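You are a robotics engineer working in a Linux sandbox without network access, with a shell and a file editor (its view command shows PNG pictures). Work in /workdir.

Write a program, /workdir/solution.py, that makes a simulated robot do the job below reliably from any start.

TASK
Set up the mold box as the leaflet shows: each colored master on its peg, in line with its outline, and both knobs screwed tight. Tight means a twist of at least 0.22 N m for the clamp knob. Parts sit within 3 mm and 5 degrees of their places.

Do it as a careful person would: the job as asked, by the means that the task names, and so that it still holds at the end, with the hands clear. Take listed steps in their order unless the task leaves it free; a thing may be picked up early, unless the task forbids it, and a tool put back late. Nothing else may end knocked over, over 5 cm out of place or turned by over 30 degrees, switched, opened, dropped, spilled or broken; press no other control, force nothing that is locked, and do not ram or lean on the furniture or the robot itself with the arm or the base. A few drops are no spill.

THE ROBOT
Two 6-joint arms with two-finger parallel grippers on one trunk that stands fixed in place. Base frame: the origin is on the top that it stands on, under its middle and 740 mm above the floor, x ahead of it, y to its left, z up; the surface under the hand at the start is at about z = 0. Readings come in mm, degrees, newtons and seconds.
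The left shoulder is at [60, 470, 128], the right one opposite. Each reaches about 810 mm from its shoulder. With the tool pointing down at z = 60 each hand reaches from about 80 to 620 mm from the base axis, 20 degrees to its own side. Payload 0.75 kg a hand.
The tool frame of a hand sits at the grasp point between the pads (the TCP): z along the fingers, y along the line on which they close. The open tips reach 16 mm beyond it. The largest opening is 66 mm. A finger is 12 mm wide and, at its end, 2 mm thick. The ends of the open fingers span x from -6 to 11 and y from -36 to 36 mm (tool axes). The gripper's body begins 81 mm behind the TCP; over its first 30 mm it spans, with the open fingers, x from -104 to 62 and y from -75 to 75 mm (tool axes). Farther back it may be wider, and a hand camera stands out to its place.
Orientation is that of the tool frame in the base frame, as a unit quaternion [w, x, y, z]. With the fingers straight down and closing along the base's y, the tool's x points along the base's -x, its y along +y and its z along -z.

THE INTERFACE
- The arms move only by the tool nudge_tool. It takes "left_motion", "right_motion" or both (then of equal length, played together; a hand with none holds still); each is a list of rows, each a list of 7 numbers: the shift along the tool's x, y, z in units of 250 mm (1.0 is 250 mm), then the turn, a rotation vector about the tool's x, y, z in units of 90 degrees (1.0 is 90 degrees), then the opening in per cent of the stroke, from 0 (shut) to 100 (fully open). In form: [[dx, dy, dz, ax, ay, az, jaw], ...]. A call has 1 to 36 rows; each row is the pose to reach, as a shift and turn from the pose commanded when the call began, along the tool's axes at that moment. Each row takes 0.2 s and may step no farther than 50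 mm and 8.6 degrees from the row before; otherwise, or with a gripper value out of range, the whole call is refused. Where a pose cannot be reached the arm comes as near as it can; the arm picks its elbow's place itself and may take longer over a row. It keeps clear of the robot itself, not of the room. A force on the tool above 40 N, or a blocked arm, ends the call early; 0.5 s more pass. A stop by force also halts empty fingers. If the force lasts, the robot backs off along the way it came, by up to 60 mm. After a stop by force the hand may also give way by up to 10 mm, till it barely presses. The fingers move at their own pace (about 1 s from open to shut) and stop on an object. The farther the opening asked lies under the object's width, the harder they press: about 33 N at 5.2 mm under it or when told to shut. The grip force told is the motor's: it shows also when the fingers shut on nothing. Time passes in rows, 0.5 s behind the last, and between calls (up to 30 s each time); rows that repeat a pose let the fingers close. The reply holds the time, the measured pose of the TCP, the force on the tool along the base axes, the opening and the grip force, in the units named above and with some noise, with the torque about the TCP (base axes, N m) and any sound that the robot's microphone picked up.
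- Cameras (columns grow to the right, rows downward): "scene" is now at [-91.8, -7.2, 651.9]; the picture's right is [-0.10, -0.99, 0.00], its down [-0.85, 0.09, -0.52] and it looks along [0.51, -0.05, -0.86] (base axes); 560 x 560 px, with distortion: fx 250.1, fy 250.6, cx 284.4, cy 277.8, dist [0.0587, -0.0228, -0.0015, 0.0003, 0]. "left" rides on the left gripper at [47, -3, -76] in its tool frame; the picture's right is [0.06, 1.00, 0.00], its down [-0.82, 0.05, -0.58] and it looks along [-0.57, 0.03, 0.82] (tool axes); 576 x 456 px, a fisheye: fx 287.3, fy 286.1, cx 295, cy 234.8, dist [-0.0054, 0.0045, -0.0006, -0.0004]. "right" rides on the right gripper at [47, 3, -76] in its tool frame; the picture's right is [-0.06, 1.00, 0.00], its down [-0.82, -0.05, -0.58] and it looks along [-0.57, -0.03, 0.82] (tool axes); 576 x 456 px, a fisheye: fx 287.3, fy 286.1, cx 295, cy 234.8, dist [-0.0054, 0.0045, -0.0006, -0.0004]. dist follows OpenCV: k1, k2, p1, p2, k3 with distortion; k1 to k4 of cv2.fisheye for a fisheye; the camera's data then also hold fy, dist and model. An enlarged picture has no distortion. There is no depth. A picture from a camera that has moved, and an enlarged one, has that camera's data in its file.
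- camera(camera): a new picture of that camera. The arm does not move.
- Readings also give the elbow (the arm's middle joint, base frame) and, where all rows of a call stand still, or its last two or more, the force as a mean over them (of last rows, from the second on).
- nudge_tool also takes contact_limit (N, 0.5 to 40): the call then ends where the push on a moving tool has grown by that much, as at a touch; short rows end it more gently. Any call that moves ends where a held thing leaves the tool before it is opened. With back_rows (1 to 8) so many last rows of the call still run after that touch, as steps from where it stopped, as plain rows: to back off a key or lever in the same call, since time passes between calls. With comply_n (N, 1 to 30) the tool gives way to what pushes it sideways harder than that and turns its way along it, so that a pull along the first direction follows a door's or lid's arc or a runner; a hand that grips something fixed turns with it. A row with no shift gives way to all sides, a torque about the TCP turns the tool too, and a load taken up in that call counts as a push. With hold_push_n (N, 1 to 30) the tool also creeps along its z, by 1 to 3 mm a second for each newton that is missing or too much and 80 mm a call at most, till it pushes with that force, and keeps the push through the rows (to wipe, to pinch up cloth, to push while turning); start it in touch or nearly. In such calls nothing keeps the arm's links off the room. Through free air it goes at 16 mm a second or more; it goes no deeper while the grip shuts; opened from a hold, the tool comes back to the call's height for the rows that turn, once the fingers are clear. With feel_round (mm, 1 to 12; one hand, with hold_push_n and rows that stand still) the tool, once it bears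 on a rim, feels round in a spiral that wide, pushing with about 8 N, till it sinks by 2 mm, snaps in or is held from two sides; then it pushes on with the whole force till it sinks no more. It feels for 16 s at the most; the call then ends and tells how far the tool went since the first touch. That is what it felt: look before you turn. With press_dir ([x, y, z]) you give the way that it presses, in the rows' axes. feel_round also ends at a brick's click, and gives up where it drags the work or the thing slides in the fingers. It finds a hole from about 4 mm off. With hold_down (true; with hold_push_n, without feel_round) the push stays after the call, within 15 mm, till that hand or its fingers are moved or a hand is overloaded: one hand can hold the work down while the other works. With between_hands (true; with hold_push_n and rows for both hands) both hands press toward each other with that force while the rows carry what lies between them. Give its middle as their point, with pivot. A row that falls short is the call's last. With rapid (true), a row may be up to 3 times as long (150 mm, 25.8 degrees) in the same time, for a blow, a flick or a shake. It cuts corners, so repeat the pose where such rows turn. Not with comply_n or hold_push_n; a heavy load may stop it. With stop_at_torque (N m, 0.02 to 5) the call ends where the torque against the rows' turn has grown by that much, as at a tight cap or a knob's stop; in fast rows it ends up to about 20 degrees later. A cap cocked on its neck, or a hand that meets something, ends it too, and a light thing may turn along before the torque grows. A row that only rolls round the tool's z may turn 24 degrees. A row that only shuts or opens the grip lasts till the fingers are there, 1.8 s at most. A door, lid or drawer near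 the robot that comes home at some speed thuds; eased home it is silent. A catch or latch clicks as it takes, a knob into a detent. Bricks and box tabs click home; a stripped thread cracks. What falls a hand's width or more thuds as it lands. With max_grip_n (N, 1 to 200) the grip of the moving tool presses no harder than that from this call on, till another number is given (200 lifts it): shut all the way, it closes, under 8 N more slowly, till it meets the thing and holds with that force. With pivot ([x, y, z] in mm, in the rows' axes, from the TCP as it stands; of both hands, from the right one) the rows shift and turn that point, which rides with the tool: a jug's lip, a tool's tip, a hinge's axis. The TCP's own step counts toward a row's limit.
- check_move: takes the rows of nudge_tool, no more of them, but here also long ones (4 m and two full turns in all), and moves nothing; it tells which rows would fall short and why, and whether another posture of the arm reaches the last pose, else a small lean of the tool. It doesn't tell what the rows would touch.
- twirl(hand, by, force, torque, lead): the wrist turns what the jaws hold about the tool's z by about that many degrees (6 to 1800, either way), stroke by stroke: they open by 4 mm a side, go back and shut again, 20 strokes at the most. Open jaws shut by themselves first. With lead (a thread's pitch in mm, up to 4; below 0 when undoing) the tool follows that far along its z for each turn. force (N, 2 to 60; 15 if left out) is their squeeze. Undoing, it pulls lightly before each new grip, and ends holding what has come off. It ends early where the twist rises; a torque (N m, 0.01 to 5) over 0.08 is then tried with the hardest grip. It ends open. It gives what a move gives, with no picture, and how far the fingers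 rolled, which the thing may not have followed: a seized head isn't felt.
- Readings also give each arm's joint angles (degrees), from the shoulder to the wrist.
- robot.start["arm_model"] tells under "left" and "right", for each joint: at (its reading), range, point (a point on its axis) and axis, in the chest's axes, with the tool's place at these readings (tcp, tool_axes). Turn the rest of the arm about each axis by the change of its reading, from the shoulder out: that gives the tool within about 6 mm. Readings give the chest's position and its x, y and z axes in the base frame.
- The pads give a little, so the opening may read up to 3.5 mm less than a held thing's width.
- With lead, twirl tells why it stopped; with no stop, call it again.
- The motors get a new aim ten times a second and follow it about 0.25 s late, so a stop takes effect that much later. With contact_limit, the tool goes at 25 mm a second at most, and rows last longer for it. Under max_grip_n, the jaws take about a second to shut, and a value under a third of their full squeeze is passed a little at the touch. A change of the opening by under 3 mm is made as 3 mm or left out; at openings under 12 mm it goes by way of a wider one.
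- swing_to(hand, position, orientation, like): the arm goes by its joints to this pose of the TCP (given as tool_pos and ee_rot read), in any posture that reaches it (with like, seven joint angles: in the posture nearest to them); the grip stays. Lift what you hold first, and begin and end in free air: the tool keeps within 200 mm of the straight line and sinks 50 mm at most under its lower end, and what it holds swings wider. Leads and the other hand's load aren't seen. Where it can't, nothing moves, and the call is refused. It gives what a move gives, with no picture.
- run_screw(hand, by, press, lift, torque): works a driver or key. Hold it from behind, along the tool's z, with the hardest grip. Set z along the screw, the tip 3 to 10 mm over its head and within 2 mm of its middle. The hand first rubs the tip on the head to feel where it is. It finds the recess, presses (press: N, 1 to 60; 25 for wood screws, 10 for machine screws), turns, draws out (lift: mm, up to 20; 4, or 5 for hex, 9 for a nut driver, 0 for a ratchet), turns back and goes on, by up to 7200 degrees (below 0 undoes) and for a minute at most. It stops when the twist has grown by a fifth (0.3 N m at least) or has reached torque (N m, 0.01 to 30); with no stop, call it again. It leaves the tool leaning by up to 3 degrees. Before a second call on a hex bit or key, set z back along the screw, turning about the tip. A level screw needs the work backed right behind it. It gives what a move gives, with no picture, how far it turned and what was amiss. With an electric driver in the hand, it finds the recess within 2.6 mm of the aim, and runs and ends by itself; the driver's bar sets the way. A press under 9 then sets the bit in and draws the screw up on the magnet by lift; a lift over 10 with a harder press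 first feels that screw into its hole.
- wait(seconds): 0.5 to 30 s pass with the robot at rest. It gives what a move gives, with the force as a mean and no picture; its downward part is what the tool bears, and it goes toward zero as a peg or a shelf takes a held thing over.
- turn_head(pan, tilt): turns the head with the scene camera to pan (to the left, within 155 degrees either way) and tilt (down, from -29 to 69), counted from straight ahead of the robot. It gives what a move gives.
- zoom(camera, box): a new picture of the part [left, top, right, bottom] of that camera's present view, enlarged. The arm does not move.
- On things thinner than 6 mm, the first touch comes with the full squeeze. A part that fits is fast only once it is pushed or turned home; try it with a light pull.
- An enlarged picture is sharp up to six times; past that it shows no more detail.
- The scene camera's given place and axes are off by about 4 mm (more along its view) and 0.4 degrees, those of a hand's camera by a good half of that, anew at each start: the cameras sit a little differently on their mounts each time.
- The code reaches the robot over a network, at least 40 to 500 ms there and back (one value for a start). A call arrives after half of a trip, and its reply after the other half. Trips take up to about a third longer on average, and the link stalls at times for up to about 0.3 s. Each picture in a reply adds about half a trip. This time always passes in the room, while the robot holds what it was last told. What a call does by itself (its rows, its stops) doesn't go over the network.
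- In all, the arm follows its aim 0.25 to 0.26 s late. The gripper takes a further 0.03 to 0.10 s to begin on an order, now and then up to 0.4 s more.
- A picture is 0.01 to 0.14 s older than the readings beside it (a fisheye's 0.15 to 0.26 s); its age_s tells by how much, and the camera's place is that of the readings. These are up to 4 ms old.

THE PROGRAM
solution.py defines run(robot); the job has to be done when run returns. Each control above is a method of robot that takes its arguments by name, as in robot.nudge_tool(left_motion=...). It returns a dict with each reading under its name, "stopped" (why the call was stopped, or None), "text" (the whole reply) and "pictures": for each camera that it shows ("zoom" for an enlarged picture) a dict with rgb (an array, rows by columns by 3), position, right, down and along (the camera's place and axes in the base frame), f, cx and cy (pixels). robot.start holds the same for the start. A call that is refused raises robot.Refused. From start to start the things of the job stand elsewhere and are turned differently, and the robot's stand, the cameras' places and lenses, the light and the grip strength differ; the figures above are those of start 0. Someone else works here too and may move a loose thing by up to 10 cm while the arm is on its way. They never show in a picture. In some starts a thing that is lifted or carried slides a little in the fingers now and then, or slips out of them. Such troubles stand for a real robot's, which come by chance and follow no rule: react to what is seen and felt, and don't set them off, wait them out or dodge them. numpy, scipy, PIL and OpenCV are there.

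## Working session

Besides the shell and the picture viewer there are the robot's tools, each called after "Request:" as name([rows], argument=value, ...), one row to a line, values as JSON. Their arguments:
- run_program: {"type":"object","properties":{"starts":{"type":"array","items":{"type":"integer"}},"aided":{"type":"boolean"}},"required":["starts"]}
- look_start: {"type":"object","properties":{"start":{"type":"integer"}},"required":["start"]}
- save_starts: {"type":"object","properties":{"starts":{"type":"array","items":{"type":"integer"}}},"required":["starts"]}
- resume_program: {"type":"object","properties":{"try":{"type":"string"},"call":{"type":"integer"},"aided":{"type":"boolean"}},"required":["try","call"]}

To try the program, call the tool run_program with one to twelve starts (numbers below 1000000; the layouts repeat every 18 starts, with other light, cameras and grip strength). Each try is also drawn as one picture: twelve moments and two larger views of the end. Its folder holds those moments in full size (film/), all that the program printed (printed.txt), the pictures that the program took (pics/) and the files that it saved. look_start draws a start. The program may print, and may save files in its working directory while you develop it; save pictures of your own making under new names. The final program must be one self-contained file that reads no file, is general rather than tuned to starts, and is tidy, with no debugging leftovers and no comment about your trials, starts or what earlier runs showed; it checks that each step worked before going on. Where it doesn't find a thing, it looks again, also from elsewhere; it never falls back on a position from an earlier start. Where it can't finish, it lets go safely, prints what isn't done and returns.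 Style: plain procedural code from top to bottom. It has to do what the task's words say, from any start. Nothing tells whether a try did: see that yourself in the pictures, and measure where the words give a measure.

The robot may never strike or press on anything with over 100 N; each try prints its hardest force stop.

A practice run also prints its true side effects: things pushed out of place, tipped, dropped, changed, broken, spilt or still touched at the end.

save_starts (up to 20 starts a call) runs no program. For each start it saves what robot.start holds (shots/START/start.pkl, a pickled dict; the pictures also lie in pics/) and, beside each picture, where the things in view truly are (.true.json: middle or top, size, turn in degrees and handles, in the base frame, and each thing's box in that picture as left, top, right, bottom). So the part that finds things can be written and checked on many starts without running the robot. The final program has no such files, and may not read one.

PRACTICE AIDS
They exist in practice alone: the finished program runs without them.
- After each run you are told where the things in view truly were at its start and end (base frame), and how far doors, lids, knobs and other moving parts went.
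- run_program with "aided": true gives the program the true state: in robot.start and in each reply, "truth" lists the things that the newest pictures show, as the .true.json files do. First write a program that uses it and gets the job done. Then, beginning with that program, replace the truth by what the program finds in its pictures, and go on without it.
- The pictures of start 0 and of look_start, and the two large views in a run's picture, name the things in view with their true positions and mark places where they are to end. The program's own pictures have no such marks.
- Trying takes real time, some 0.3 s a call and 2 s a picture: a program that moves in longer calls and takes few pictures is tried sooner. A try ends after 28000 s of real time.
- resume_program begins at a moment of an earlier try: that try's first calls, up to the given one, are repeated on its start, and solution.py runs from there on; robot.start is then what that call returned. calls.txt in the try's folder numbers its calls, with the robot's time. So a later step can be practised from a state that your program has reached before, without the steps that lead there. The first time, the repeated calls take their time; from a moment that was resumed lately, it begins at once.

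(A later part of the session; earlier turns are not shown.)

```bash
cd /workdir && cat src/e_look.py; cat src/z_dev.py; cat main7.py; cat build.sh
```

```text
# ---------------------------------------------------------------- finding things

MARKS = ("plate", "long wall", "short wall", "frame")


def add_thing(name, kind, at):
    """slot: a wall's pose in the rack; trail: places where it may have fallen; misses: grips that failed in a row."""
    things[name] = {"kind": kind, "at": at, "seated": False, "doubtful": False, "slot": None, "trail": [], "tries": 0, "misses": 0}


def bodies_but(*names):
    return [(BODIES[thing["kind"]], thing["at"]) for name, thing in things.items()
            if name not in names and thing["at"] is not None]


def scene_view(point=None, radius=0.0):
    """The head camera's picture: all of it, or enlarged about a point."""
    if point is None:
        picture = job["overview"] = job["robot"].camera(camera="scene")["pictures"]["scene"]
    else:
        whole = dict(job["overview"], at=job["scene fix"] @ camera_pose(job["overview"]))
        size = min(whole["rgb"].shape[:2]) / 2
        half = np.clip(radius * whole["f"] / moved(inv(whole["at"]), point)[2], size / 6, size - 1)
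        x, y = np.clip(project(whole, point), half, 2 * size - half - 1)
        box = [int(round(v)) for v in (x - half, y - half, x + half, y + half)]
        picture = job["robot"].zoom(camera="scene", box=box)["pictures"]["zoom"]
    fingers = [(gripper_body(arm["width"], 4, housing=False), real(arm, arm["q"])) for arm in arms.values()]
    return make_view(picture, job["scene fix"] @ camera_pose(picture), fingers)


def hand_view(arm):
    picture = job["robot"].camera(camera=arm["hand"])["pictures"][arm["hand"]]
    exact = solve(arm, camera_pose(picture) @ inv(arm["mount"]), arm["q"])
    arm["q"] = arm["q"] if exact is None else exact
    view = make_view(picture, None)
    place_view(arm, view)
    return view


def place_view(arm, view):
    view["at"] = eye(arm, arm["q"], arm["error"])
    view["cover"] = [(gripper_body(each["width"], 2), real(each, each["q"])) for each in arms.values()]


def blobs(view, colour, size, height, count):
    """The places on the table where a patch of about this colour and size stands out, the clearest first."""
    cell = 3.0
    grid = np.stack(np.meshgrid(np.arange(-60, 690, cell), np.arange(-600, 600, cell), [height], indexing="ij"), -1)[:, :, 0]
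    pixels = project(view, grid)
    rows, columns = view["image"].shape[:2]
    shown = (pixels > 0).all(-1) & (pixels < (columns - 1, rows - 1)).all(-1)
    hiding = view["cover"] + [(BODIES[things[name]["kind"]], things[name]["at"]) for name in ("leaflet", "mast")]
    shown &= (cast(view["at"][:3, 3], grid.reshape(-1, 3), hiding)[0] > 1).reshape(shown.shape)
    seen = colours_at(view["image"], pixels) * job["white balance"].get(view.get("model"), 1.0)
    want = tone(np.array(COLOURS[colour]))
    off = tone(seen) - want
    unlike = np.sum(off[..., 1:] ** 2, -1) / (0.13 + 0.2 * length(want[1:])) ** 2
    unlike += (np.maximum(np.abs(off[..., 0] + 0.1) - 0.45, 0) / 0.25) ** 2
    like = (np.exp(-unlike / 2) * shown).astype(np.float32)
    score = cv2.GaussianBlur(like, (0, 0), size / cell) - 1.3 * cv2.GaussianBlur(like, (0, 0), 2.6 * size / cell)
    found = []
    while len(found) < count and score.max() > 0.15 / (1 + size / 10) ** 1.5:
        place = grid[np.unravel_index(score.argmax(), score.shape)]
        score[np.linalg.norm(grid - place, axis=-1) < 3 * size] = 0
        for _ in range(4):
            near = np.linalg.norm(grid - place, axis=-1) < 2.4 * size
            place = np.average(grid[near], axis=0, weights=like[near] ** 2 + 1e-9)
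        found.append(place * (1, 1, 0))
    return found


def painted(view, body, T):
    """Whether a master shows its colour inside its outline too, as the printed one does not."""
    ends, paint = corners(body), tone(body["solids"][0][1])[1:]
    inside = colours_at(view["image"], project(view, moved(T, (ends + ends.mean(0)) / 2))[None])[0]
    return not body["shiny"] or tone(np.median(inside, axis=0))[1:] @ paint > 0.4 * paint @ paint


def ranking(view, body, guesses, others, search, turns):
    """Each guess shifted to where it matches the view best, with its score; the best first."""
    seen = [(edge_points(view, body, guess, others), guess) for guess in guesses]
    ranked = [best_shift(view, points, guess, search, turns) for points, guess in seen if len(points["edge"]) >= 12]
    return sorted(ranked, key=lambda entry: -entry[0])


def identify(view, body, guesses, others, search, turns, known):
    """Fits the body from the most promising of several guesses."""
    fits = [fit([view], body, T, known, others, reach=6, search=6, turns=(-3.2, -1.6, 0, 1.6, 3.2))
            for _, T in ranking(view, body, guesses, others, search, turns)[:4]]
    fits = [found for found in fits if painted(view, body, found["at"])]
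    return max(fits, key=lambda found: found["share"], default={"share": 0.0, "number": 0})


def all_round(place, period, heights=(0,), step=24.0):
    return [flat(place[0], place[1], z, yaw) for z in heights
            for yaw in np.linspace(0, period, int(np.ceil(period / step)), endpoint=False)]


def find_plate():
    """Finds the base plate, and sets the head camera right by it: the plate lies level on the table."""
    view = scene_view()
    guesses = [flat(x, y, 0, yaw) for x in (200, 330) for y in (-70, 70) for yaw in (-90, 90)]
    found = identify(view, BODIES["plate"], guesses, [], 70, (-10, -5, 0, 5, 10), belief((40, 40, 0.3), (0.1, 0.1, 10)))
    if found["share"] < 0.4:
        return False
    table = colours_at(view["image"], project(view, moved(found["at"], at_height(ring(175, 200), 0)))[None])[0]
    job["white balance"] = {view.get("model"): COLOURS["table"] / np.median(table, axis=0)}
    view = scene_view(found["at"][:3, 3], 150)
    found = identify(view, BODIES["plate"], [found["at"] @ flat(yaw=yaw) for yaw in (0, 180)], [], 10, (-2, 0, 2),
                     belief(12, 1))
    if found["share"] < 0.5:
        return False
    found = fit([view], BODIES["plate"], found["at"], belief(12, 0.5))
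    camera, middle = view["at"][:3, 3], found["at"][:3, 3]
    middle = middle + (camera - middle) * (middle[2] - PLATE_LEVEL) / (middle[2] - camera[2])
    add_thing("plate", "plate", flat(*middle, yaw_of(found["at"])))
    job["scene fix"] = things["plate"]["at"] @ inv(found["at"])
    return True


def find_leaflet(view):
    guesses = [flat(500, y, 0, -90) for y in (-130, 0, 130)]
    found = identify(view, BODIES["leaflet"], guesses, [], 90, np.arange(-20, 21, 4), belief((30, 30, 0.3), (0.1, 0.1, 10)))
    add_thing("leaflet", "leaflet", found["at"] if found["share"] > 0.3 else None)
    return found["share"] > 0.3


def find_rack(view):
    """Finds the rack by the walls that still stand in it."""
    walls = {name: thing["slot"] for name, thing in things.items() if thing["slot"] is not None}
    body = joined([(BODIES["rack"], np.eye(4))] + [(BODIES[things[name]["kind"]], T) for name, T in walls.items()])
    others = bodies_but("rack", *walls)
    for place in blobs(view, "short wall", 50, 30, 2):
        found = identify(scene_view(place, 190), body, all_round(place, 360, step=15), others, 60, (-5, 0, 5),
                         belief((20, 20, 2), (0.3, 0.3, 10)))
        if found["share"] > 0.4:
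            things["rack"]["at"] = found["at"]
            for name, T in walls.items():
                things[name]["at"] = found["at"] @ T
            return True
    return False


def find_part(name, view):
    """Finds an upright master or knob, or the frame on its rest, anywhere in the head camera's view."""
    kind, others = things[name]["kind"], bodies_but(name)
    size, height, doubt = (55, REST_HEIGHT, 0.2) if kind == "frame" else (10, 0, 2)
    taken = [thing["at"][:2, 3] for other, thing in things.items()
             if other != name and thing["kind"] == kind and thing["at"] is not None]
    for place in blobs(view, kind, size, 14, 6 if kind == "knob" else 3):
        if any(length(place[:2] - spot) < 25 for spot in taken):
            continue
        found = identify(scene_view(place, 3 * size), STANDING[kind], all_round(place, 360 / SYMMETRY[kind], (height,)),
                         others, 5 + size * 0.6, (-8, 0, 8), belief((10, 10, doubt), (0.3, 0.3, 15)))
        if found["share"] > 0.4 and found["number"] > 15:
            things[name]["at"] = found["at"]
            return True
    return False


def without_twins(view, name):
    """The view with the other things of this one's kind painted over."""
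    image = view["image"].copy()
    for other, thing in things.items():
        if other != name and thing["kind"] == things[name]["kind"] and thing["at"] is not None:
            shape = cv2.convexHull(project(view, moved(thing["at"], skin(BODIES[thing["kind"]]))).astype(np.int32))
            cv2.fillConvexPoly(image, shape, COLOURS["table"])
            cv2.polylines(image, [shape], True, COLOURS["table"], 7)
    return dict(view, image=image)


def ways_to_lie(kind):
    """How a thing may come to rest, and the turns about the upright in which to try each."""
    if kind in OUTLINES:
        sides = [tipped(90) @ flat(yaw=spin) for spin in range(0, 360 // SYMMETRY[kind], 30)]
        return [tipped(0), tipped(180)] + sides, np.arange(0, 360, 15)
    return [tipped(roll) for roll in ((0, -15, 15) if kind == "frame" else np.arange(0, 360, 22.5))], np.arange(0, 180, 7.5)


def shows_underside(view, kind, at):
    """Whether a master's dark hole, or a knob's bright hub, shows on the face that is up at this pose."""
    radii = (6.5, 12.5) if kind == "knob" else (9.0, 3.5)
    rings = [moved(at, at_height(ring(radius, 16), 18 * (at[2, 2] > 0))) for radius in radii]
    bright, dark = tone(colours_at(view["image"], project(view, np.array(rings))))[..., 0]
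    return np.median(bright) - np.percentile(dark, 25) > 0.25


def floors_at(name, place):
    """The heights on which the thing may lie about this place: the table's, and that of what stands there."""
    points = moved(place, skin(BODIES[things[name]["kind"]]) * (1, 1, 0))
    reach = cast(place[:3, 3] + (0, 0, 1e5), points, bodies_but(name, "leaflet", "mast"))[0]
    top = np.percentile(np.clip(1e5 * (1 - reach), 0, 60), 70)
    return (0, top) if top > 8 else (0,)


def find_tumbled(name, views, place):
    """Finds a thing that lies in any way near the place; gives the best fit, or None."""
    kind, others, plain = things[name]["kind"], bodies_but(name), without_twins(views[0], name)
    body, points, (lies, turns) = BODIES[kind], skin(BODIES[kind]), ways_to_lie(kind)
    ranked, fits = [], []
    for lie, floor in product(lies, floors_at(name, place)):
        guesses = [place @ flat(yaw=yaw) @ lie @ flat(*-points.mean(0)) for yaw in turns]
        guesses = [raised(T, floor + 5 - moved(T, points)[:, 2].min()) for T in guesses]
        ranked += ranking(plain, body, guesses, [], 55, (0,))[:3]
    solid = [(other, at) for other, at in others if any(other is BODIES[each] for each in (kind, "plate", "leaflet"))]
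    for _, T in sorted(ranked, key=lambda entry: -entry[0])[:24]:
        T = fit(views, body, T, belief(10, 10), others, reach=12)["at"]
        found = fit(views, body, T, belief(6, 6), others, reach=8)
        T, ends = found["at"], moved(found["at"], points)
        if kind in OUTLINES and abs(T[2, 2]) > 0.9 and any(shows_underside(view, kind, T) for view in views) != (T[2, 2] < 0):
            continue
        if min(ends[:, 2].min(), *(distance(other, at, ends) for other, at in solid)) > -5:
            fits.append(found)
    fits = [found for found in fits if found["share"] > 0.45 and found["number"] > 30]
    return max(fits, key=lambda found: found["share"] * found["number"], default=None)


def place_under(kind, at):
    """The place on the table under the middle of a thing at this pose."""
    return flat(*moved(at, corners(BODIES[kind]).mean(0))[:2], 0, yaw_of(at))


def sight_racked(views):
    """Takes the poses of the walls in the rack from these views, where they show well."""
    for name, thing in things.items():
        if thing["slot"] is not None and thing["at"] is not None:
            found = fit(views, BODIES[thing["kind"]], thing["at"], belief((6, 6, 2), 2), bodies_but(name), search=8)
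            if found["share"] > 0.5 and found["number"] > 60:
                thing["at"] = found["at"]


def sight_plate(arm, view, search=0):
    """Sets the arm's model right by the plate, with the walls and the frame that are on it, in the hand camera's view."""
    plate, error, q = things["plate"]["at"], arm["error"], arm["q"]
    arm["fix"] = np.eye(4)
    place_view(arm, view)
    steps = np.sqrt(np.diag(arm["doubt"])) * 0.1
    slopes = np.stack([gap(plate, view["at"] @ inv(eye(arm, q, error + step)) @ plate) for step in np.diag(steps)], 1) / steps
    expected = slopes @ arm["doubt"] @ slopes.T + np.linalg.inv(belief(1.0, 0.25))
    known = np.linalg.inv(expected)
    parts = {name: (BODIES[thing["kind"]], inv(plate) @ thing["at"]) for name, thing in things.items()
             if thing["seated"] or name == "plate"}
    marks = joined([part for name, part in parts.items() if things[name]["kind"] in MARKS])
    body, others = dict(marks, solids=joined(parts.values())["solids"]), bodies_but(arm["load"], *parts)
    if arm["load"]:
        others.append((BODIES[things[arm["load"]]["kind"]], real(arm, q) @ arm["held"]))
    found = fit([view], body, plate, known, others, reach=14 if search else 9, search=search, turns=(-6, -3, 0, 3, 6))
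    if search:
        found = fit([view], body, found["at"], known, others)
    if found["share"] < 0.4 or found["number"] < 50:
        return False
    gain = arm["doubt"] @ slopes.T @ known
    arm["error"] = error + gain @ gap(plate, found["at"])
    arm["doubt"] = 1.03 * (arm["doubt"] - gain @ (expected - np.linalg.inv(found["known"])) @ gain.T)
    arm["fix"] = plate @ inv(found["at"]) @ view["at"] @ inv(eye(arm, q, arm["error"]))
    place_view(arm, view)
    return True


# ================================================================ DEV
import pickle, time, sys, traceback, os
np.set_printoptions(precision=1, suppress=True, linewidth=200)
LOG = []; FITS = []; TRACE = []
DEG = np.array([1, 1, 1, 57.3, 57.3, 57.3])
def say(*a):
    TRACE.append(f'[{len(LOG)}] ' + ' '.join(str(x) for x in a))
REPLAY = False
bare = lambda r: r if isinstance(r, str) else dict(r, pictures={c: dict(p, rgb=None) for c, p in r['pictures'].items()})
DROP = {}
def dump(start):
    pickle.dump((bare(start), LOG), open('log.pkl', 'wb'))
    open('trace.txt', 'w').write('\n'.join(TRACE) + '\n')
class Rec:
    def __init__(s, robot):
        s.robot = robot; s.start = robot.start; s.Refused = robot.Refused
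    def __getattr__(s, name):
        def call(**k):
            try:
                r = getattr(s.robot, name)(**k)
            except s.Refused as e:
                LOG.append((name, k, str(e))); say('REFUSED', name, e); raise
            LOG.append((name, k, bare(r)))
            if len(LOG) % 20 == 0 and not REPLAY: dump(s.start)
            if r.get('stopped') or 'out of reach' in r['text']: say('STOP', name, r.get('stopped'), r['text'][:200].replace('\n', ' '))
            return r
        return call
def traced(name, show):
    f = globals()[name]
    def g(*a, **k):
        t = time.process_time(); r = f(*a, **k)
        say(name, show(r, *a, **k), '(%.1fs)' % (time.process_time() - t) if time.process_time() - t > 1.5 else '')
        return r
    globals()[name] = g
_fit = fit
def fit(views, body, guess, known, others=(), **k):
    r = _fit(views, body, guess, known, others, **k)
    caller = sys._getframe(1).f_code.co_name
    FITS.append((len(LOG), caller, [dict(v, image=None) for v in views] if REPLAY else None, body, r['at'], list(others) if REPLAY else None, r['share'], guess))
    if caller not in ('<listcomp>', 'identify', 'find_tumbled'): say('  fit#%d' % (len(FITS) - 1), caller, '%.2f' % r['share'], r['number'], gap(guess, r['at']) * DEG)
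    return r
def xy(T): return None if T is None else np.r_[T[:3, 3], yaw_of(T)]
def wayinfo(w): return None if w is None else (w['arm']['hand'], round(float(w['cost']), 1), w['hold'][:3, 3].round(), 'lean', round(float(tilt_of(w['hold'] @ DOWN))), w['spare'], xy(w.get('to', w['start'])))
def rpy(T): return None if T is None else np.r_[T[:3, 3], Rotation.from_matrix(T[:3, :3]).as_euler('ZYX', degrees=True)]
traced('find_tumbled', lambda r, name, views, place, *a: (xy(place), r and ('%.2f' % r['share'], r['number'], rpy(r['at']))))
traced('find_near_seat', lambda r, name, seat: (name, r, things[name]['seated']))
traced('handover_way', lambda r, *a: wayinfo(r))
traced('identify', lambda r, *a, **k: ('%.2f' % r['share'], r['number'], xy(r.get('at'))))
traced('find_part', lambda r, name, *a, **k: (name, r))
traced('relay_way', lambda r, *a: wayinfo(r))
traced('pick', lambda r, name, way: (name, r, wayinfo(way), way['arm']['width']))
traced('travel', lambda r, arm, goal: (r, arm['hand'], goal[:3, 3], gap(real(arm, arm['q']), goal)[:3]))
traced('settle', lambda r, arm, goal, *a: (r, gap(real(arm, arm['q']), goal) * DEG, np.degrees(arm['bias']) * 10))
traced('press_home', lambda r, arm, seat: (r, gap(seat, real(arm, arm['q']) @ arm['held']) * DEG))
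traced('check_seat', lambda r, arm, name, seat: (name, things[name]['seated'], gap(seat, FITS[-1][4]) * DEG if 'knob' not in name else ''))
traced('calibrate', lambda r, arm: (r, arm['error'] * np.r_[[57.3] * 6, [1] * 6, [57.3] * 3]))
_release_knob = release_knob
def release_knob(arm, stud):
    f = sys._getframe(1)
    if arm['jaw'] == 0: say('  release', f.f_code.co_name, arm['hand'], (real(arm, arm['q']) @ inv(KNOB_HOLD) - stud)[:3, 3], '%.0f' % wrist_angle(arm), arm['width'], [int(100 * t) for t in f.f_locals.get('twists', [])[-14:]])
    _release_knob(arm, stud)
traced('tighten', lambda r, stud, w: '%.2f of %.2f' % (r, w))
for _n in ('run_down', 'start_thread', 'put', 'set_down', 'unload', 'look_again', 'review_table', 'review_seats', 'hand_over', 'stand_on_table', 'find_fallen'):
    traced(_n, lambda r, *a: (a[0] if a and isinstance(a[0], str) else '', r))
_play = play
def play(arm, path, **k):
    if sys._getframe(1).f_code.co_name == 'travel' and arm['load'] in DROP and sys._getframe(3).f_code.co_name in ('put', 'set_down'):
        n = min(DROP.pop(arm['load']), len(path) - 4); _play(arm, path[:n]); arm['jaw'] = arm['width'] + 10; _play(arm, path[n:n + 3]); set_jaws(arm, 0); lose_aim(arm)
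        say('DROP', arm['load'], n, len(path), real(arm, arm['q'])[:3, 3], arm['width']); return False
    r = _play(arm, path, **k)
    if sys._getframe(1).f_code.co_name == 'press_home':
        L = LOG[-1][2]; seat = sys._getframe(1).f_locals['seat']
        say('  push', len(path), gap(seat, real(arm, arm['q']) @ arm['held']) * DEG, 'F', np.array(L[arm['hand'] + '_force']), 'w', arm['width'])
    return r
def save_state(tag):
    pickle.dump((len(LOG), {k: v for k, v in job.items() if k != 'robot'}, arms, things), open(f'state_{tag}.pkl', 'wb'))
    say('STATE', tag)
dev_main = run
_bring = bring
def bring(name, seat):
    _bring(name, seat)
    if things[name]['seated']: save_state(name.replace(' ', ''))
def run(robot):
    r = Rec(robot)
    try:
        dev_main(r)
    except Exception:
        say(traceback.format_exc()); print(traceback.format_exc()[-200:])
    finally:
        if not REPLAY: dump(robot.start)
OFFS = [(0, 0), (0, -2), (0, 2), (2, 0), (-2, 0), (1.5, -1.5), (-1.5, 1.5), (0, -1)]
def tk(arm):
    t = job['robot'].camera(camera=arm['hand']).get('truth') or []
    k = [x for x in t if 'knob' in x['name'] and x['centre'][2] > 60]
    return k and (k[0]['centre'], k[0]['tilt'])
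_wp = withstands_pull
def withstands_pull(arm, seat):
    r = _wp(arm, seat); say('PULL', r, tk(arm)); return r
def dev_main(robot):
    load_state(robot)
    plate = things["plate"]["at"]
    stud = max((plate @ flat(x, 0, 69.6) for x in STUDS), key=lambda s: s[1, 3])
    for name in ('knob 1', 'knob 2'):
        way = seating_way(name, ways_to_take(name, things[name]['at']), stud)
        if way: break
    assert pick(name, way); arm = way['arm']
    for off in OFFS:
        seat = flat(*off) @ stud
        seat = flat(*seat[:3, 3], yaw_of(round_stud(arm, seat, STROKE / 2) @ arm["held"]))
        hover = raised(seat, 14)
        travel(arm, raised(hover, 8) @ inv(arm["held"]))
        line_up(arm, hover); settle(arm, raised(seat, 9.5) @ inv(arm["held"]), 0.7, 2)
        ok = press_home(arm, seat); say('TEST', off, 'pressed', ok, tk(arm))
        if ok:
            ok = start_thread(arm, seat); say('TEST', off, 'thread', ok)
            roll(arm, seat, STROKE / 2, 1); set_jaws(arm, 52); roll(arm, seat, -STROKE / 2); settle(arm, round_stud(arm, seat, -STROKE / 2, -1.5), 0.7, 2); set_jaws(arm, 0)
            roll(arm, seat, STROKE / 2, 1)
        here = real(arm, arm["target"]); glide(arm, raised(here, 20), 4, 1.2)
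    clear_hands()
#!/bin/bash
cd /workdir; cat src/[a-y]_*.py src/z_dev.py $1 > solution.py; python -m py_compile solution.py
```

```bash
cd /workdir && ls runs | tail -5; cat runs/033*/trace.txt | grep -v "fit#" | cut -c1-190 | head -150
```

```text
032_start47
032_start48
032_start49
032_start50
033_start33
[1] travel (True, 'right', array([ 300., -400.,  240.]), array([-2.9, -2.7, -2. ])) 
[2] travel (True, 'left', array([547.6, 393.9,  65.7]), array([-1.9, -0.4, -9.3])) 
[4] settle (True, array([-1. , -0.8, -1.1, -0. ,  0.4, -0.1]), array([ 0.8,  0.6,  0.2,  0.5, -2.3,  0.9])) 
[7] pick ('knob 1', True, ('left', 0.7, array([ 0., -3., 21.]), 'lean', 0, 18, array([275.3, 148.2,  71.6,  12.7])), 32.5) 
[9] travel (True, 'left', array([275.4, 150.7, 117.7]), array([-2.3,  0.6, -5.9])) 
[11] settle (True, array([-0.4, -0.1,  0.2, -0.1,  0.2,  0. ]), array([ 1. ,  0.7,  0.2, -0.5, -2.4,  1.3])) 
[15] settle (True, array([ 0.3, -0.2, -0.3,  0.2, -0. ,  0. ]), array([ 0.7,  1. , -0.9,  0.3, -1.9,  0.3])) 
[19] settle (True, array([-0. ,  0.2,  0.3,  0.2, -0.1, -0.2]), array([ 0.8,  0.8, -0.1, -0.5, -1.7,  1. ])) 
[20] settle (True, array([ 0.4,  0.5, -0.9,  0.1, -0.1, -0. ]), array([ 0.9,  0.4, -0.5,  0.2, -1.3,  0.9])) 
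[21]   push 11 [ 0.2 -0.2  3.8  0.   0.1  0.2] F [-1.9  0.9  8.7] w 32.5
[22]   push 7 [-0.4 -0.  -1.5  0.1  0.2  0.2] F [-1.5  1.3  7.2] w 32.5
[23]   push 5 [-0.3 -0.1 -1.6 -0.7 -0.4  0.1] F [-3.2  5.3  4.1] w 32.5
[23] press_home (True, array([-0.3, -0.1, -1.6, -0.7, -0.4,  0.1])) 
[24] TEST (0, 0) pressed True ([285.0, 152.0, 80.0], 0)
[29] settle (True, array([-0.1,  0.5,  0.6, -0. ,  0.1, -0.2]), array([ 0.9,  0.3,  0.1,  0. , -1.7,  1.8])) 
[38] PULL True ([285.0, 152.0, 80.0], 0)
[38] start_thread ('', True) 
[38] TEST (0, 0) thread True
[46] settle (True, array([ 0. ,  0.3, -0.4, -0. , -0. ,  0.3]), array([ 1. ,  0.5, -0.4,  0. , -1.2,  0.4])) 
[52] travel (True, 'left', array([275.3, 147.8, 117.1]), array([-1.6,  0.9, -5.9])) 
[57] settle (True, array([-0.4, -0.3,  0.4, -0. ,  0.1,  0.1]), array([ 1.3,  1.4, -1.3, -1.4, -0.2,  1.3])) 
[60] settle (True, array([-0.1, -0.5, -0.1, -0. ,  0.1,  0.1]), array([ 1. ,  1.4, -1.3, -0.2, -0.9,  0.6])) 
[61] settle (True, array([ 0.1, -0.2,  0.4,  0.1, -0. , -0.1]), array([ 0.8,  1.3, -0.6,  0.1, -1.6,  0.7])) 
[62]   push 12 [-0.5  0.5  1.  -0.3 -0.1  0.1] F [-0.4  1.6  5.9] w 32.5
[63]   push 6 [-0.4  0.5  0.8 -0.5 -0.3 -0.1] F [-3.8  5.6  8.1] w 32.5
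[63] press_home (True, array([-0.4,  0.5,  0.8, -0.5, -0.3, -0.1])) 
[64] TEST (0, -2) pressed True ([285.0, 150.0, 83.0], 10)
[68] settle (True, array([-0.2, -0.7, -0.9, -0. ,  0.2,  0.1]), array([ 0.8,  0.3, -0.1, -0.8, -1.6,  0.4])) 
[79] PULL True ([285.0, 152.0, 80.0], 0)
[79] start_thread ('', True) 
[79] TEST (0, -2) thread True
[88] settle (True, array([-1. ,  0.5,  0. ,  0.2,  0.1, -0. ]), array([ 0.6,  0.3, -0.2, -0.6, -1.4,  0.2])) 
[94] travel (True, 'left', array([275.5, 150.5, 116.5]), array([-0.2,  2.2, -5.1])) 
[96] settle (True, array([ 0. ,  0.5,  0.4,  0. , -0.1,  0. ]), array([ 0.6,  0.8, -0.5, -0.2, -1.6, -0.1])) 
[101] settle (True, array([ 1. , -0.1, -0. , -0. , -0. ,  0.1]), array([ 1.5, -0.8,  1.5, -0.6, -1.6,  1.2])) 
[103] settle (True, array([-0.1,  0.1, -0.2, -0.1, -0. ,  0.1]), array([ 1.6, -0.3,  0.6, -0.8, -0.6,  0.9])) 
[104] settle (True, array([-0.2,  0.2,  0.3,  0.2, -0.2, -0.1]), array([ 0.9, -0.2,  0.7,  0.6, -1.1,  0.1])) 
[105]   push 12 [-0.5 -1.3 -0.3 -0.3 -0.1  0.1] F [-0.6 -2.2  6.2] w 32.5
[106]   push 6 [-0.4 -1.4 -0.5 -0.4 -0.2 -0.1] F [-2.4  2.4  6.9] w 32.5
[106] press_home (True, array([-0.4, -1.4, -0.5, -0.4, -0.2, -0.1])) 
[107] TEST (0, 2) pressed True ([285.0, 152.0, 80.0], 0)
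[112] settle (True, array([ 0.8,  0.2,  0.2,  0.1, -0. , -0.2]), array([ 1. ,  0.2,  0.9,  0.6, -0.6,  1.4])) 
[123] PULL False ([285.0, 152.0, 80.0], 0)
[129] settle (True, array([ 0.6, -0.3,  0.3, -0.2, -0.1,  0.1]), array([ 1.3,  1.1, -0.1,  0.3, -0.9,  0.2])) 
[139] PULL True ([285.0, 152.0, 79.0], 0)
[139] start_thread ('', True) 
[139] TEST (0, 2) thread True
[148] settle (True, array([-0.2, -0.3, -0.6,  0.1,  0.3,  0.1]), array([ 1.3,  1.3, -1.8, -0.6, -0.4,  1.4])) 
[154] travel (True, 'left', array([277.9, 145.1, 115.4]), array([-0.8,  1.7, -5.7])) 
[156] settle (True, array([-0.3,  0.2,  0.7,  0.2, -0.1,  0.1]), array([ 0.9,  1.5, -1.5,  0.1, -1.4,  0.2])) 
[160] settle (True, array([ 0.2, -0.2, -0.9,  0.1,  0.1, -0. ]), array([ 0.9,  0.8, -0.7,  0. , -1.3,  0.3])) 
[162] settle (True, array([ 0.2, -0.8,  0.1, -0.2,  0. ,  0.1]), array([ 0.9,  1.1, -1. ,  0.5, -0.9,  0.6])) 
[163]   push 12 [-2.  -1.6  1.2 -0.5 -0.   0.2] F [-1.2 -0.1  5.1] w 32.8
[164]   push 6 [-2.  -1.3 -1.3 -0.4  0.  -0.2] F [-4.7  3.5  4.1] w 32.5
[164] press_home (True, array([-2. , -1.3, -1.3, -0.4,  0. , -0.2])) 
[165] TEST (2, 0) pressed True ([285.0, 152.0, 80.0], 0)
[169] settle (True, array([-0. ,  0.3, -0.1,  0. , -0. , -0. ]), array([ 0.9,  1.3, -1.4,  0.7, -0.7,  0.7])) 
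[180] PULL True ([285.0, 152.0, 80.0], 0)
[180] start_thread ('', True) 
[180] TEST (2, 0) thread True
[188] settle (True, array([-0.1,  0.7,  0.6,  0.2,  0.1, -0.2]), array([ 1.1,  1.2, -0.7,  0.9, -2.7,  1.6])) 
[194] travel (True, 'left', array([273.8, 145.5, 115.8]), array([-1.9,  0.4, -3.4])) 
[196] settle (True, array([-0.2,  0.4,  1. ,  0.1, -0. ,  0.1]), array([ 1. ,  1.8, -0.7,  1.2, -3.5,  1.2])) 
[201] settle (True, array([ 0.4, -1. ,  0.6, -0.1, -0.3,  0. ]), array([ 0.6,  1. ,  0.5, -0.2, -1.1, -0. ])) 
[202] settle (True, array([ 0.4,  0.3, -0.6, -0.1,  0.1, -0. ]), array([ 1.3,  0.8,  0.2, -0.8, -0.5,  1. ])) 
[203]   push 11 [ 1.4 -0.2 -0.6  0.1 -0.1  0.2] F [ 1.1 -1.6  3.6] w 32.0
[204]   push 7 [ 1.6 -0.6 -0.8 -0.5 -0.4  0.2] F [-3.4  5.   4.6] w 32.0
[204] press_home (True, array([ 1.6, -0.6, -0.8, -0.5, -0.4,  0.2])) 
[205] TEST (-2, 0) pressed True ([285.0, 152.0, 80.0], 0)
[209] settle (True, array([ 0.1,  0.6, -0.1,  0.2, -0. , -0.1]), array([ 1.3,  0.7,  0.1, -0.3, -1. ,  1.3])) 
[218] PULL True ([285.0, 152.0, 80.0], 0)
[218] start_thread ('', True) 
[218] TEST (-2, 0) thread True
[227] settle (True, array([-1.2,  0.6,  0. ,  0.2,  0.2, -0.1]), array([ 0.8,  0.5, -0.5, -1.1, -0.7,  1.6])) 
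[233] travel (True, 'left', array([277.8, 141.1, 114. ]), array([-0.4,  3.4, -6.1])) 
[238] settle (True, array([-0.7,  0.8, -0.3,  0.3, -0.1, -0.3]), array([ 0.8,  1.3, -1.3,  0.8, -1.7,  1. ])) 
[240] settle (True, array([-0.2,  0.2,  0.4,  0.1,  0.1, -0.1]), array([ 0.8,  1.3, -0.9,  0.6, -2.7,  1.5])) 
[242] settle (True, array([-0. , -0.8, -0.6, -0.2,  0. , -0.1]), array([ 1.2,  1. , -1. , -0.4,  0.2,  2.7])) 
[243]   push 11 [ 0.9 -5.3  3.6 -1.3 -0.5  0. ] F [ 2.3 -4.1  6.5] w 31.5
[244]   push 7 [-1.3 -5.2 -3.3 -0.7 -0.  -0.1] F [ 0.4 -5.1  5.1] w 31.2
[245]   push 5 [-1.2 -5.2 -3.2 -1.3 -0.3 -0.8] F [-0.8 -0.6 -0.5] w 31.2
[245] press_home (True, array([-1.2, -5.2, -3.2, -1.3, -0.3, -0.8])) 
[246] TEST (1.5, -1.5) pressed True ([286.0, 146.0, 81.0], 45)
[250] settle (True, array([ 0.4, -0.2, -0.4,  0.2, -0.1,  0.2]), array([ 1. ,  0.2, -0.4,  0.4, -0.1,  0.9])) 
[258] PULL False ([291.0, 148.0, 83.0], 41)
[263] settle (True, array([ 0. ,  0.1,  0. , -0. ,  0.1, -0.2]), array([ 1.2,  0.3, -0.4,  0.2, -0.2,  2. ])) 
[272] PULL False ([297.0, 154.0, 85.0], 95)
[277] settle (True, array([-0. ,  0.6,  0.3,  0.2, -0.1, -0.1]), array([ 0.9,  0.5, -0.5,  1.1, -0.7,  1.8])) 
[278] start_thread ('', False) 
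[278] TEST (1.5, -1.5) thread False
[285] settle (True, array([ 0.2,  0.2, -0. ,  0.2,  0.2,  0.3]), array([ 1.4, -0.4,  0.7, -0.3, -2.1,  1.4])) 
[291] travel (True, 'left', array([275.2, 142.7, 112.7]), array([-2.2,  0.9, -4.1])) 
[293] settle (True, array([-0.1,  0.1,  0.1,  0. , -0.1, -0.3]), array([ 1.1, -0.1,  0.3,  0.3, -1.7,  2.2])) 
[294]   push 12 [ 0.7  0.1  5.1 -0.5 -0.3  0.2] F [-1.5  1.3 13. ] w 0.0
[295]   push 6 [ 0.7  0.1  5.1 -0.6 -0.4  0.2] F [-4.3  5.9 11.9] w 0.0
[297]   push 40 [ 0.8  0.5  5.2 -0.  -0.3  0.1] F [-1.  -0.2  5.1] w 0.0
[299]   push 37 [ 1.1  0.1  5.1 -0.5 -0.5 -0.3] F [-3.2  4.8  1.8] w 0.0
[301]   push 37 [ 3.9 -0.3  0.8 -0.5 -0.7  0. ] F [ 0.9  0.6 -3.7] w 0.0
[302]   push 8 [ 0.4 -2.9 -4.9 -0.5 -0.2 -0.1] F [ 1.  -3.5  3.1] w 0.0
[303]   push 5 [ 0.1 -3.  -5.1 -0.9 -0.5 -0.2] F [ 1.6 -0.2 -0.8] w 0.0
[303] press_home (np.False_, array([ 0.1, -3. , -5.1, -0.9, -0.5, -0.2])) 
[304] TEST (-1.5, 1.5) pressed False []
[306] travel (True, 'left', array([276.7, 140.2, 112.7]), array([-0.3,  2.8, -6. ])) 
[309] settle (True, array([ 0.5, -1.1, -0.2, -0.2,  0.1,  0.3]), array([ 0.9, -0. ,  0.1, -0. , -1.7,  1.5])) 
[310]   push 12 [ 0.6 -1.2 -3.8 -0.1 -0.1 -0.1] F [ 3.  -4.5 -0.1] w 0.0
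[311]   push 7 [-0.6 -1.3 -6.1 -0.1  0.2  0.2] F [ 1.2 -2.7  1.1] w 0.0
[311] press_home (np.False_, array([-0.6, -1.3, -6.1, -0.1,  0.2,  0.2])) 
[312] TEST (0, -1) pressed False []
[313] stand_on_table ('', None) 
[314] unload ('', None) 
[315] travel (True, 'left', array([300., 400., 240.]), array([-1.1,  1.1, -1.1])) 
```

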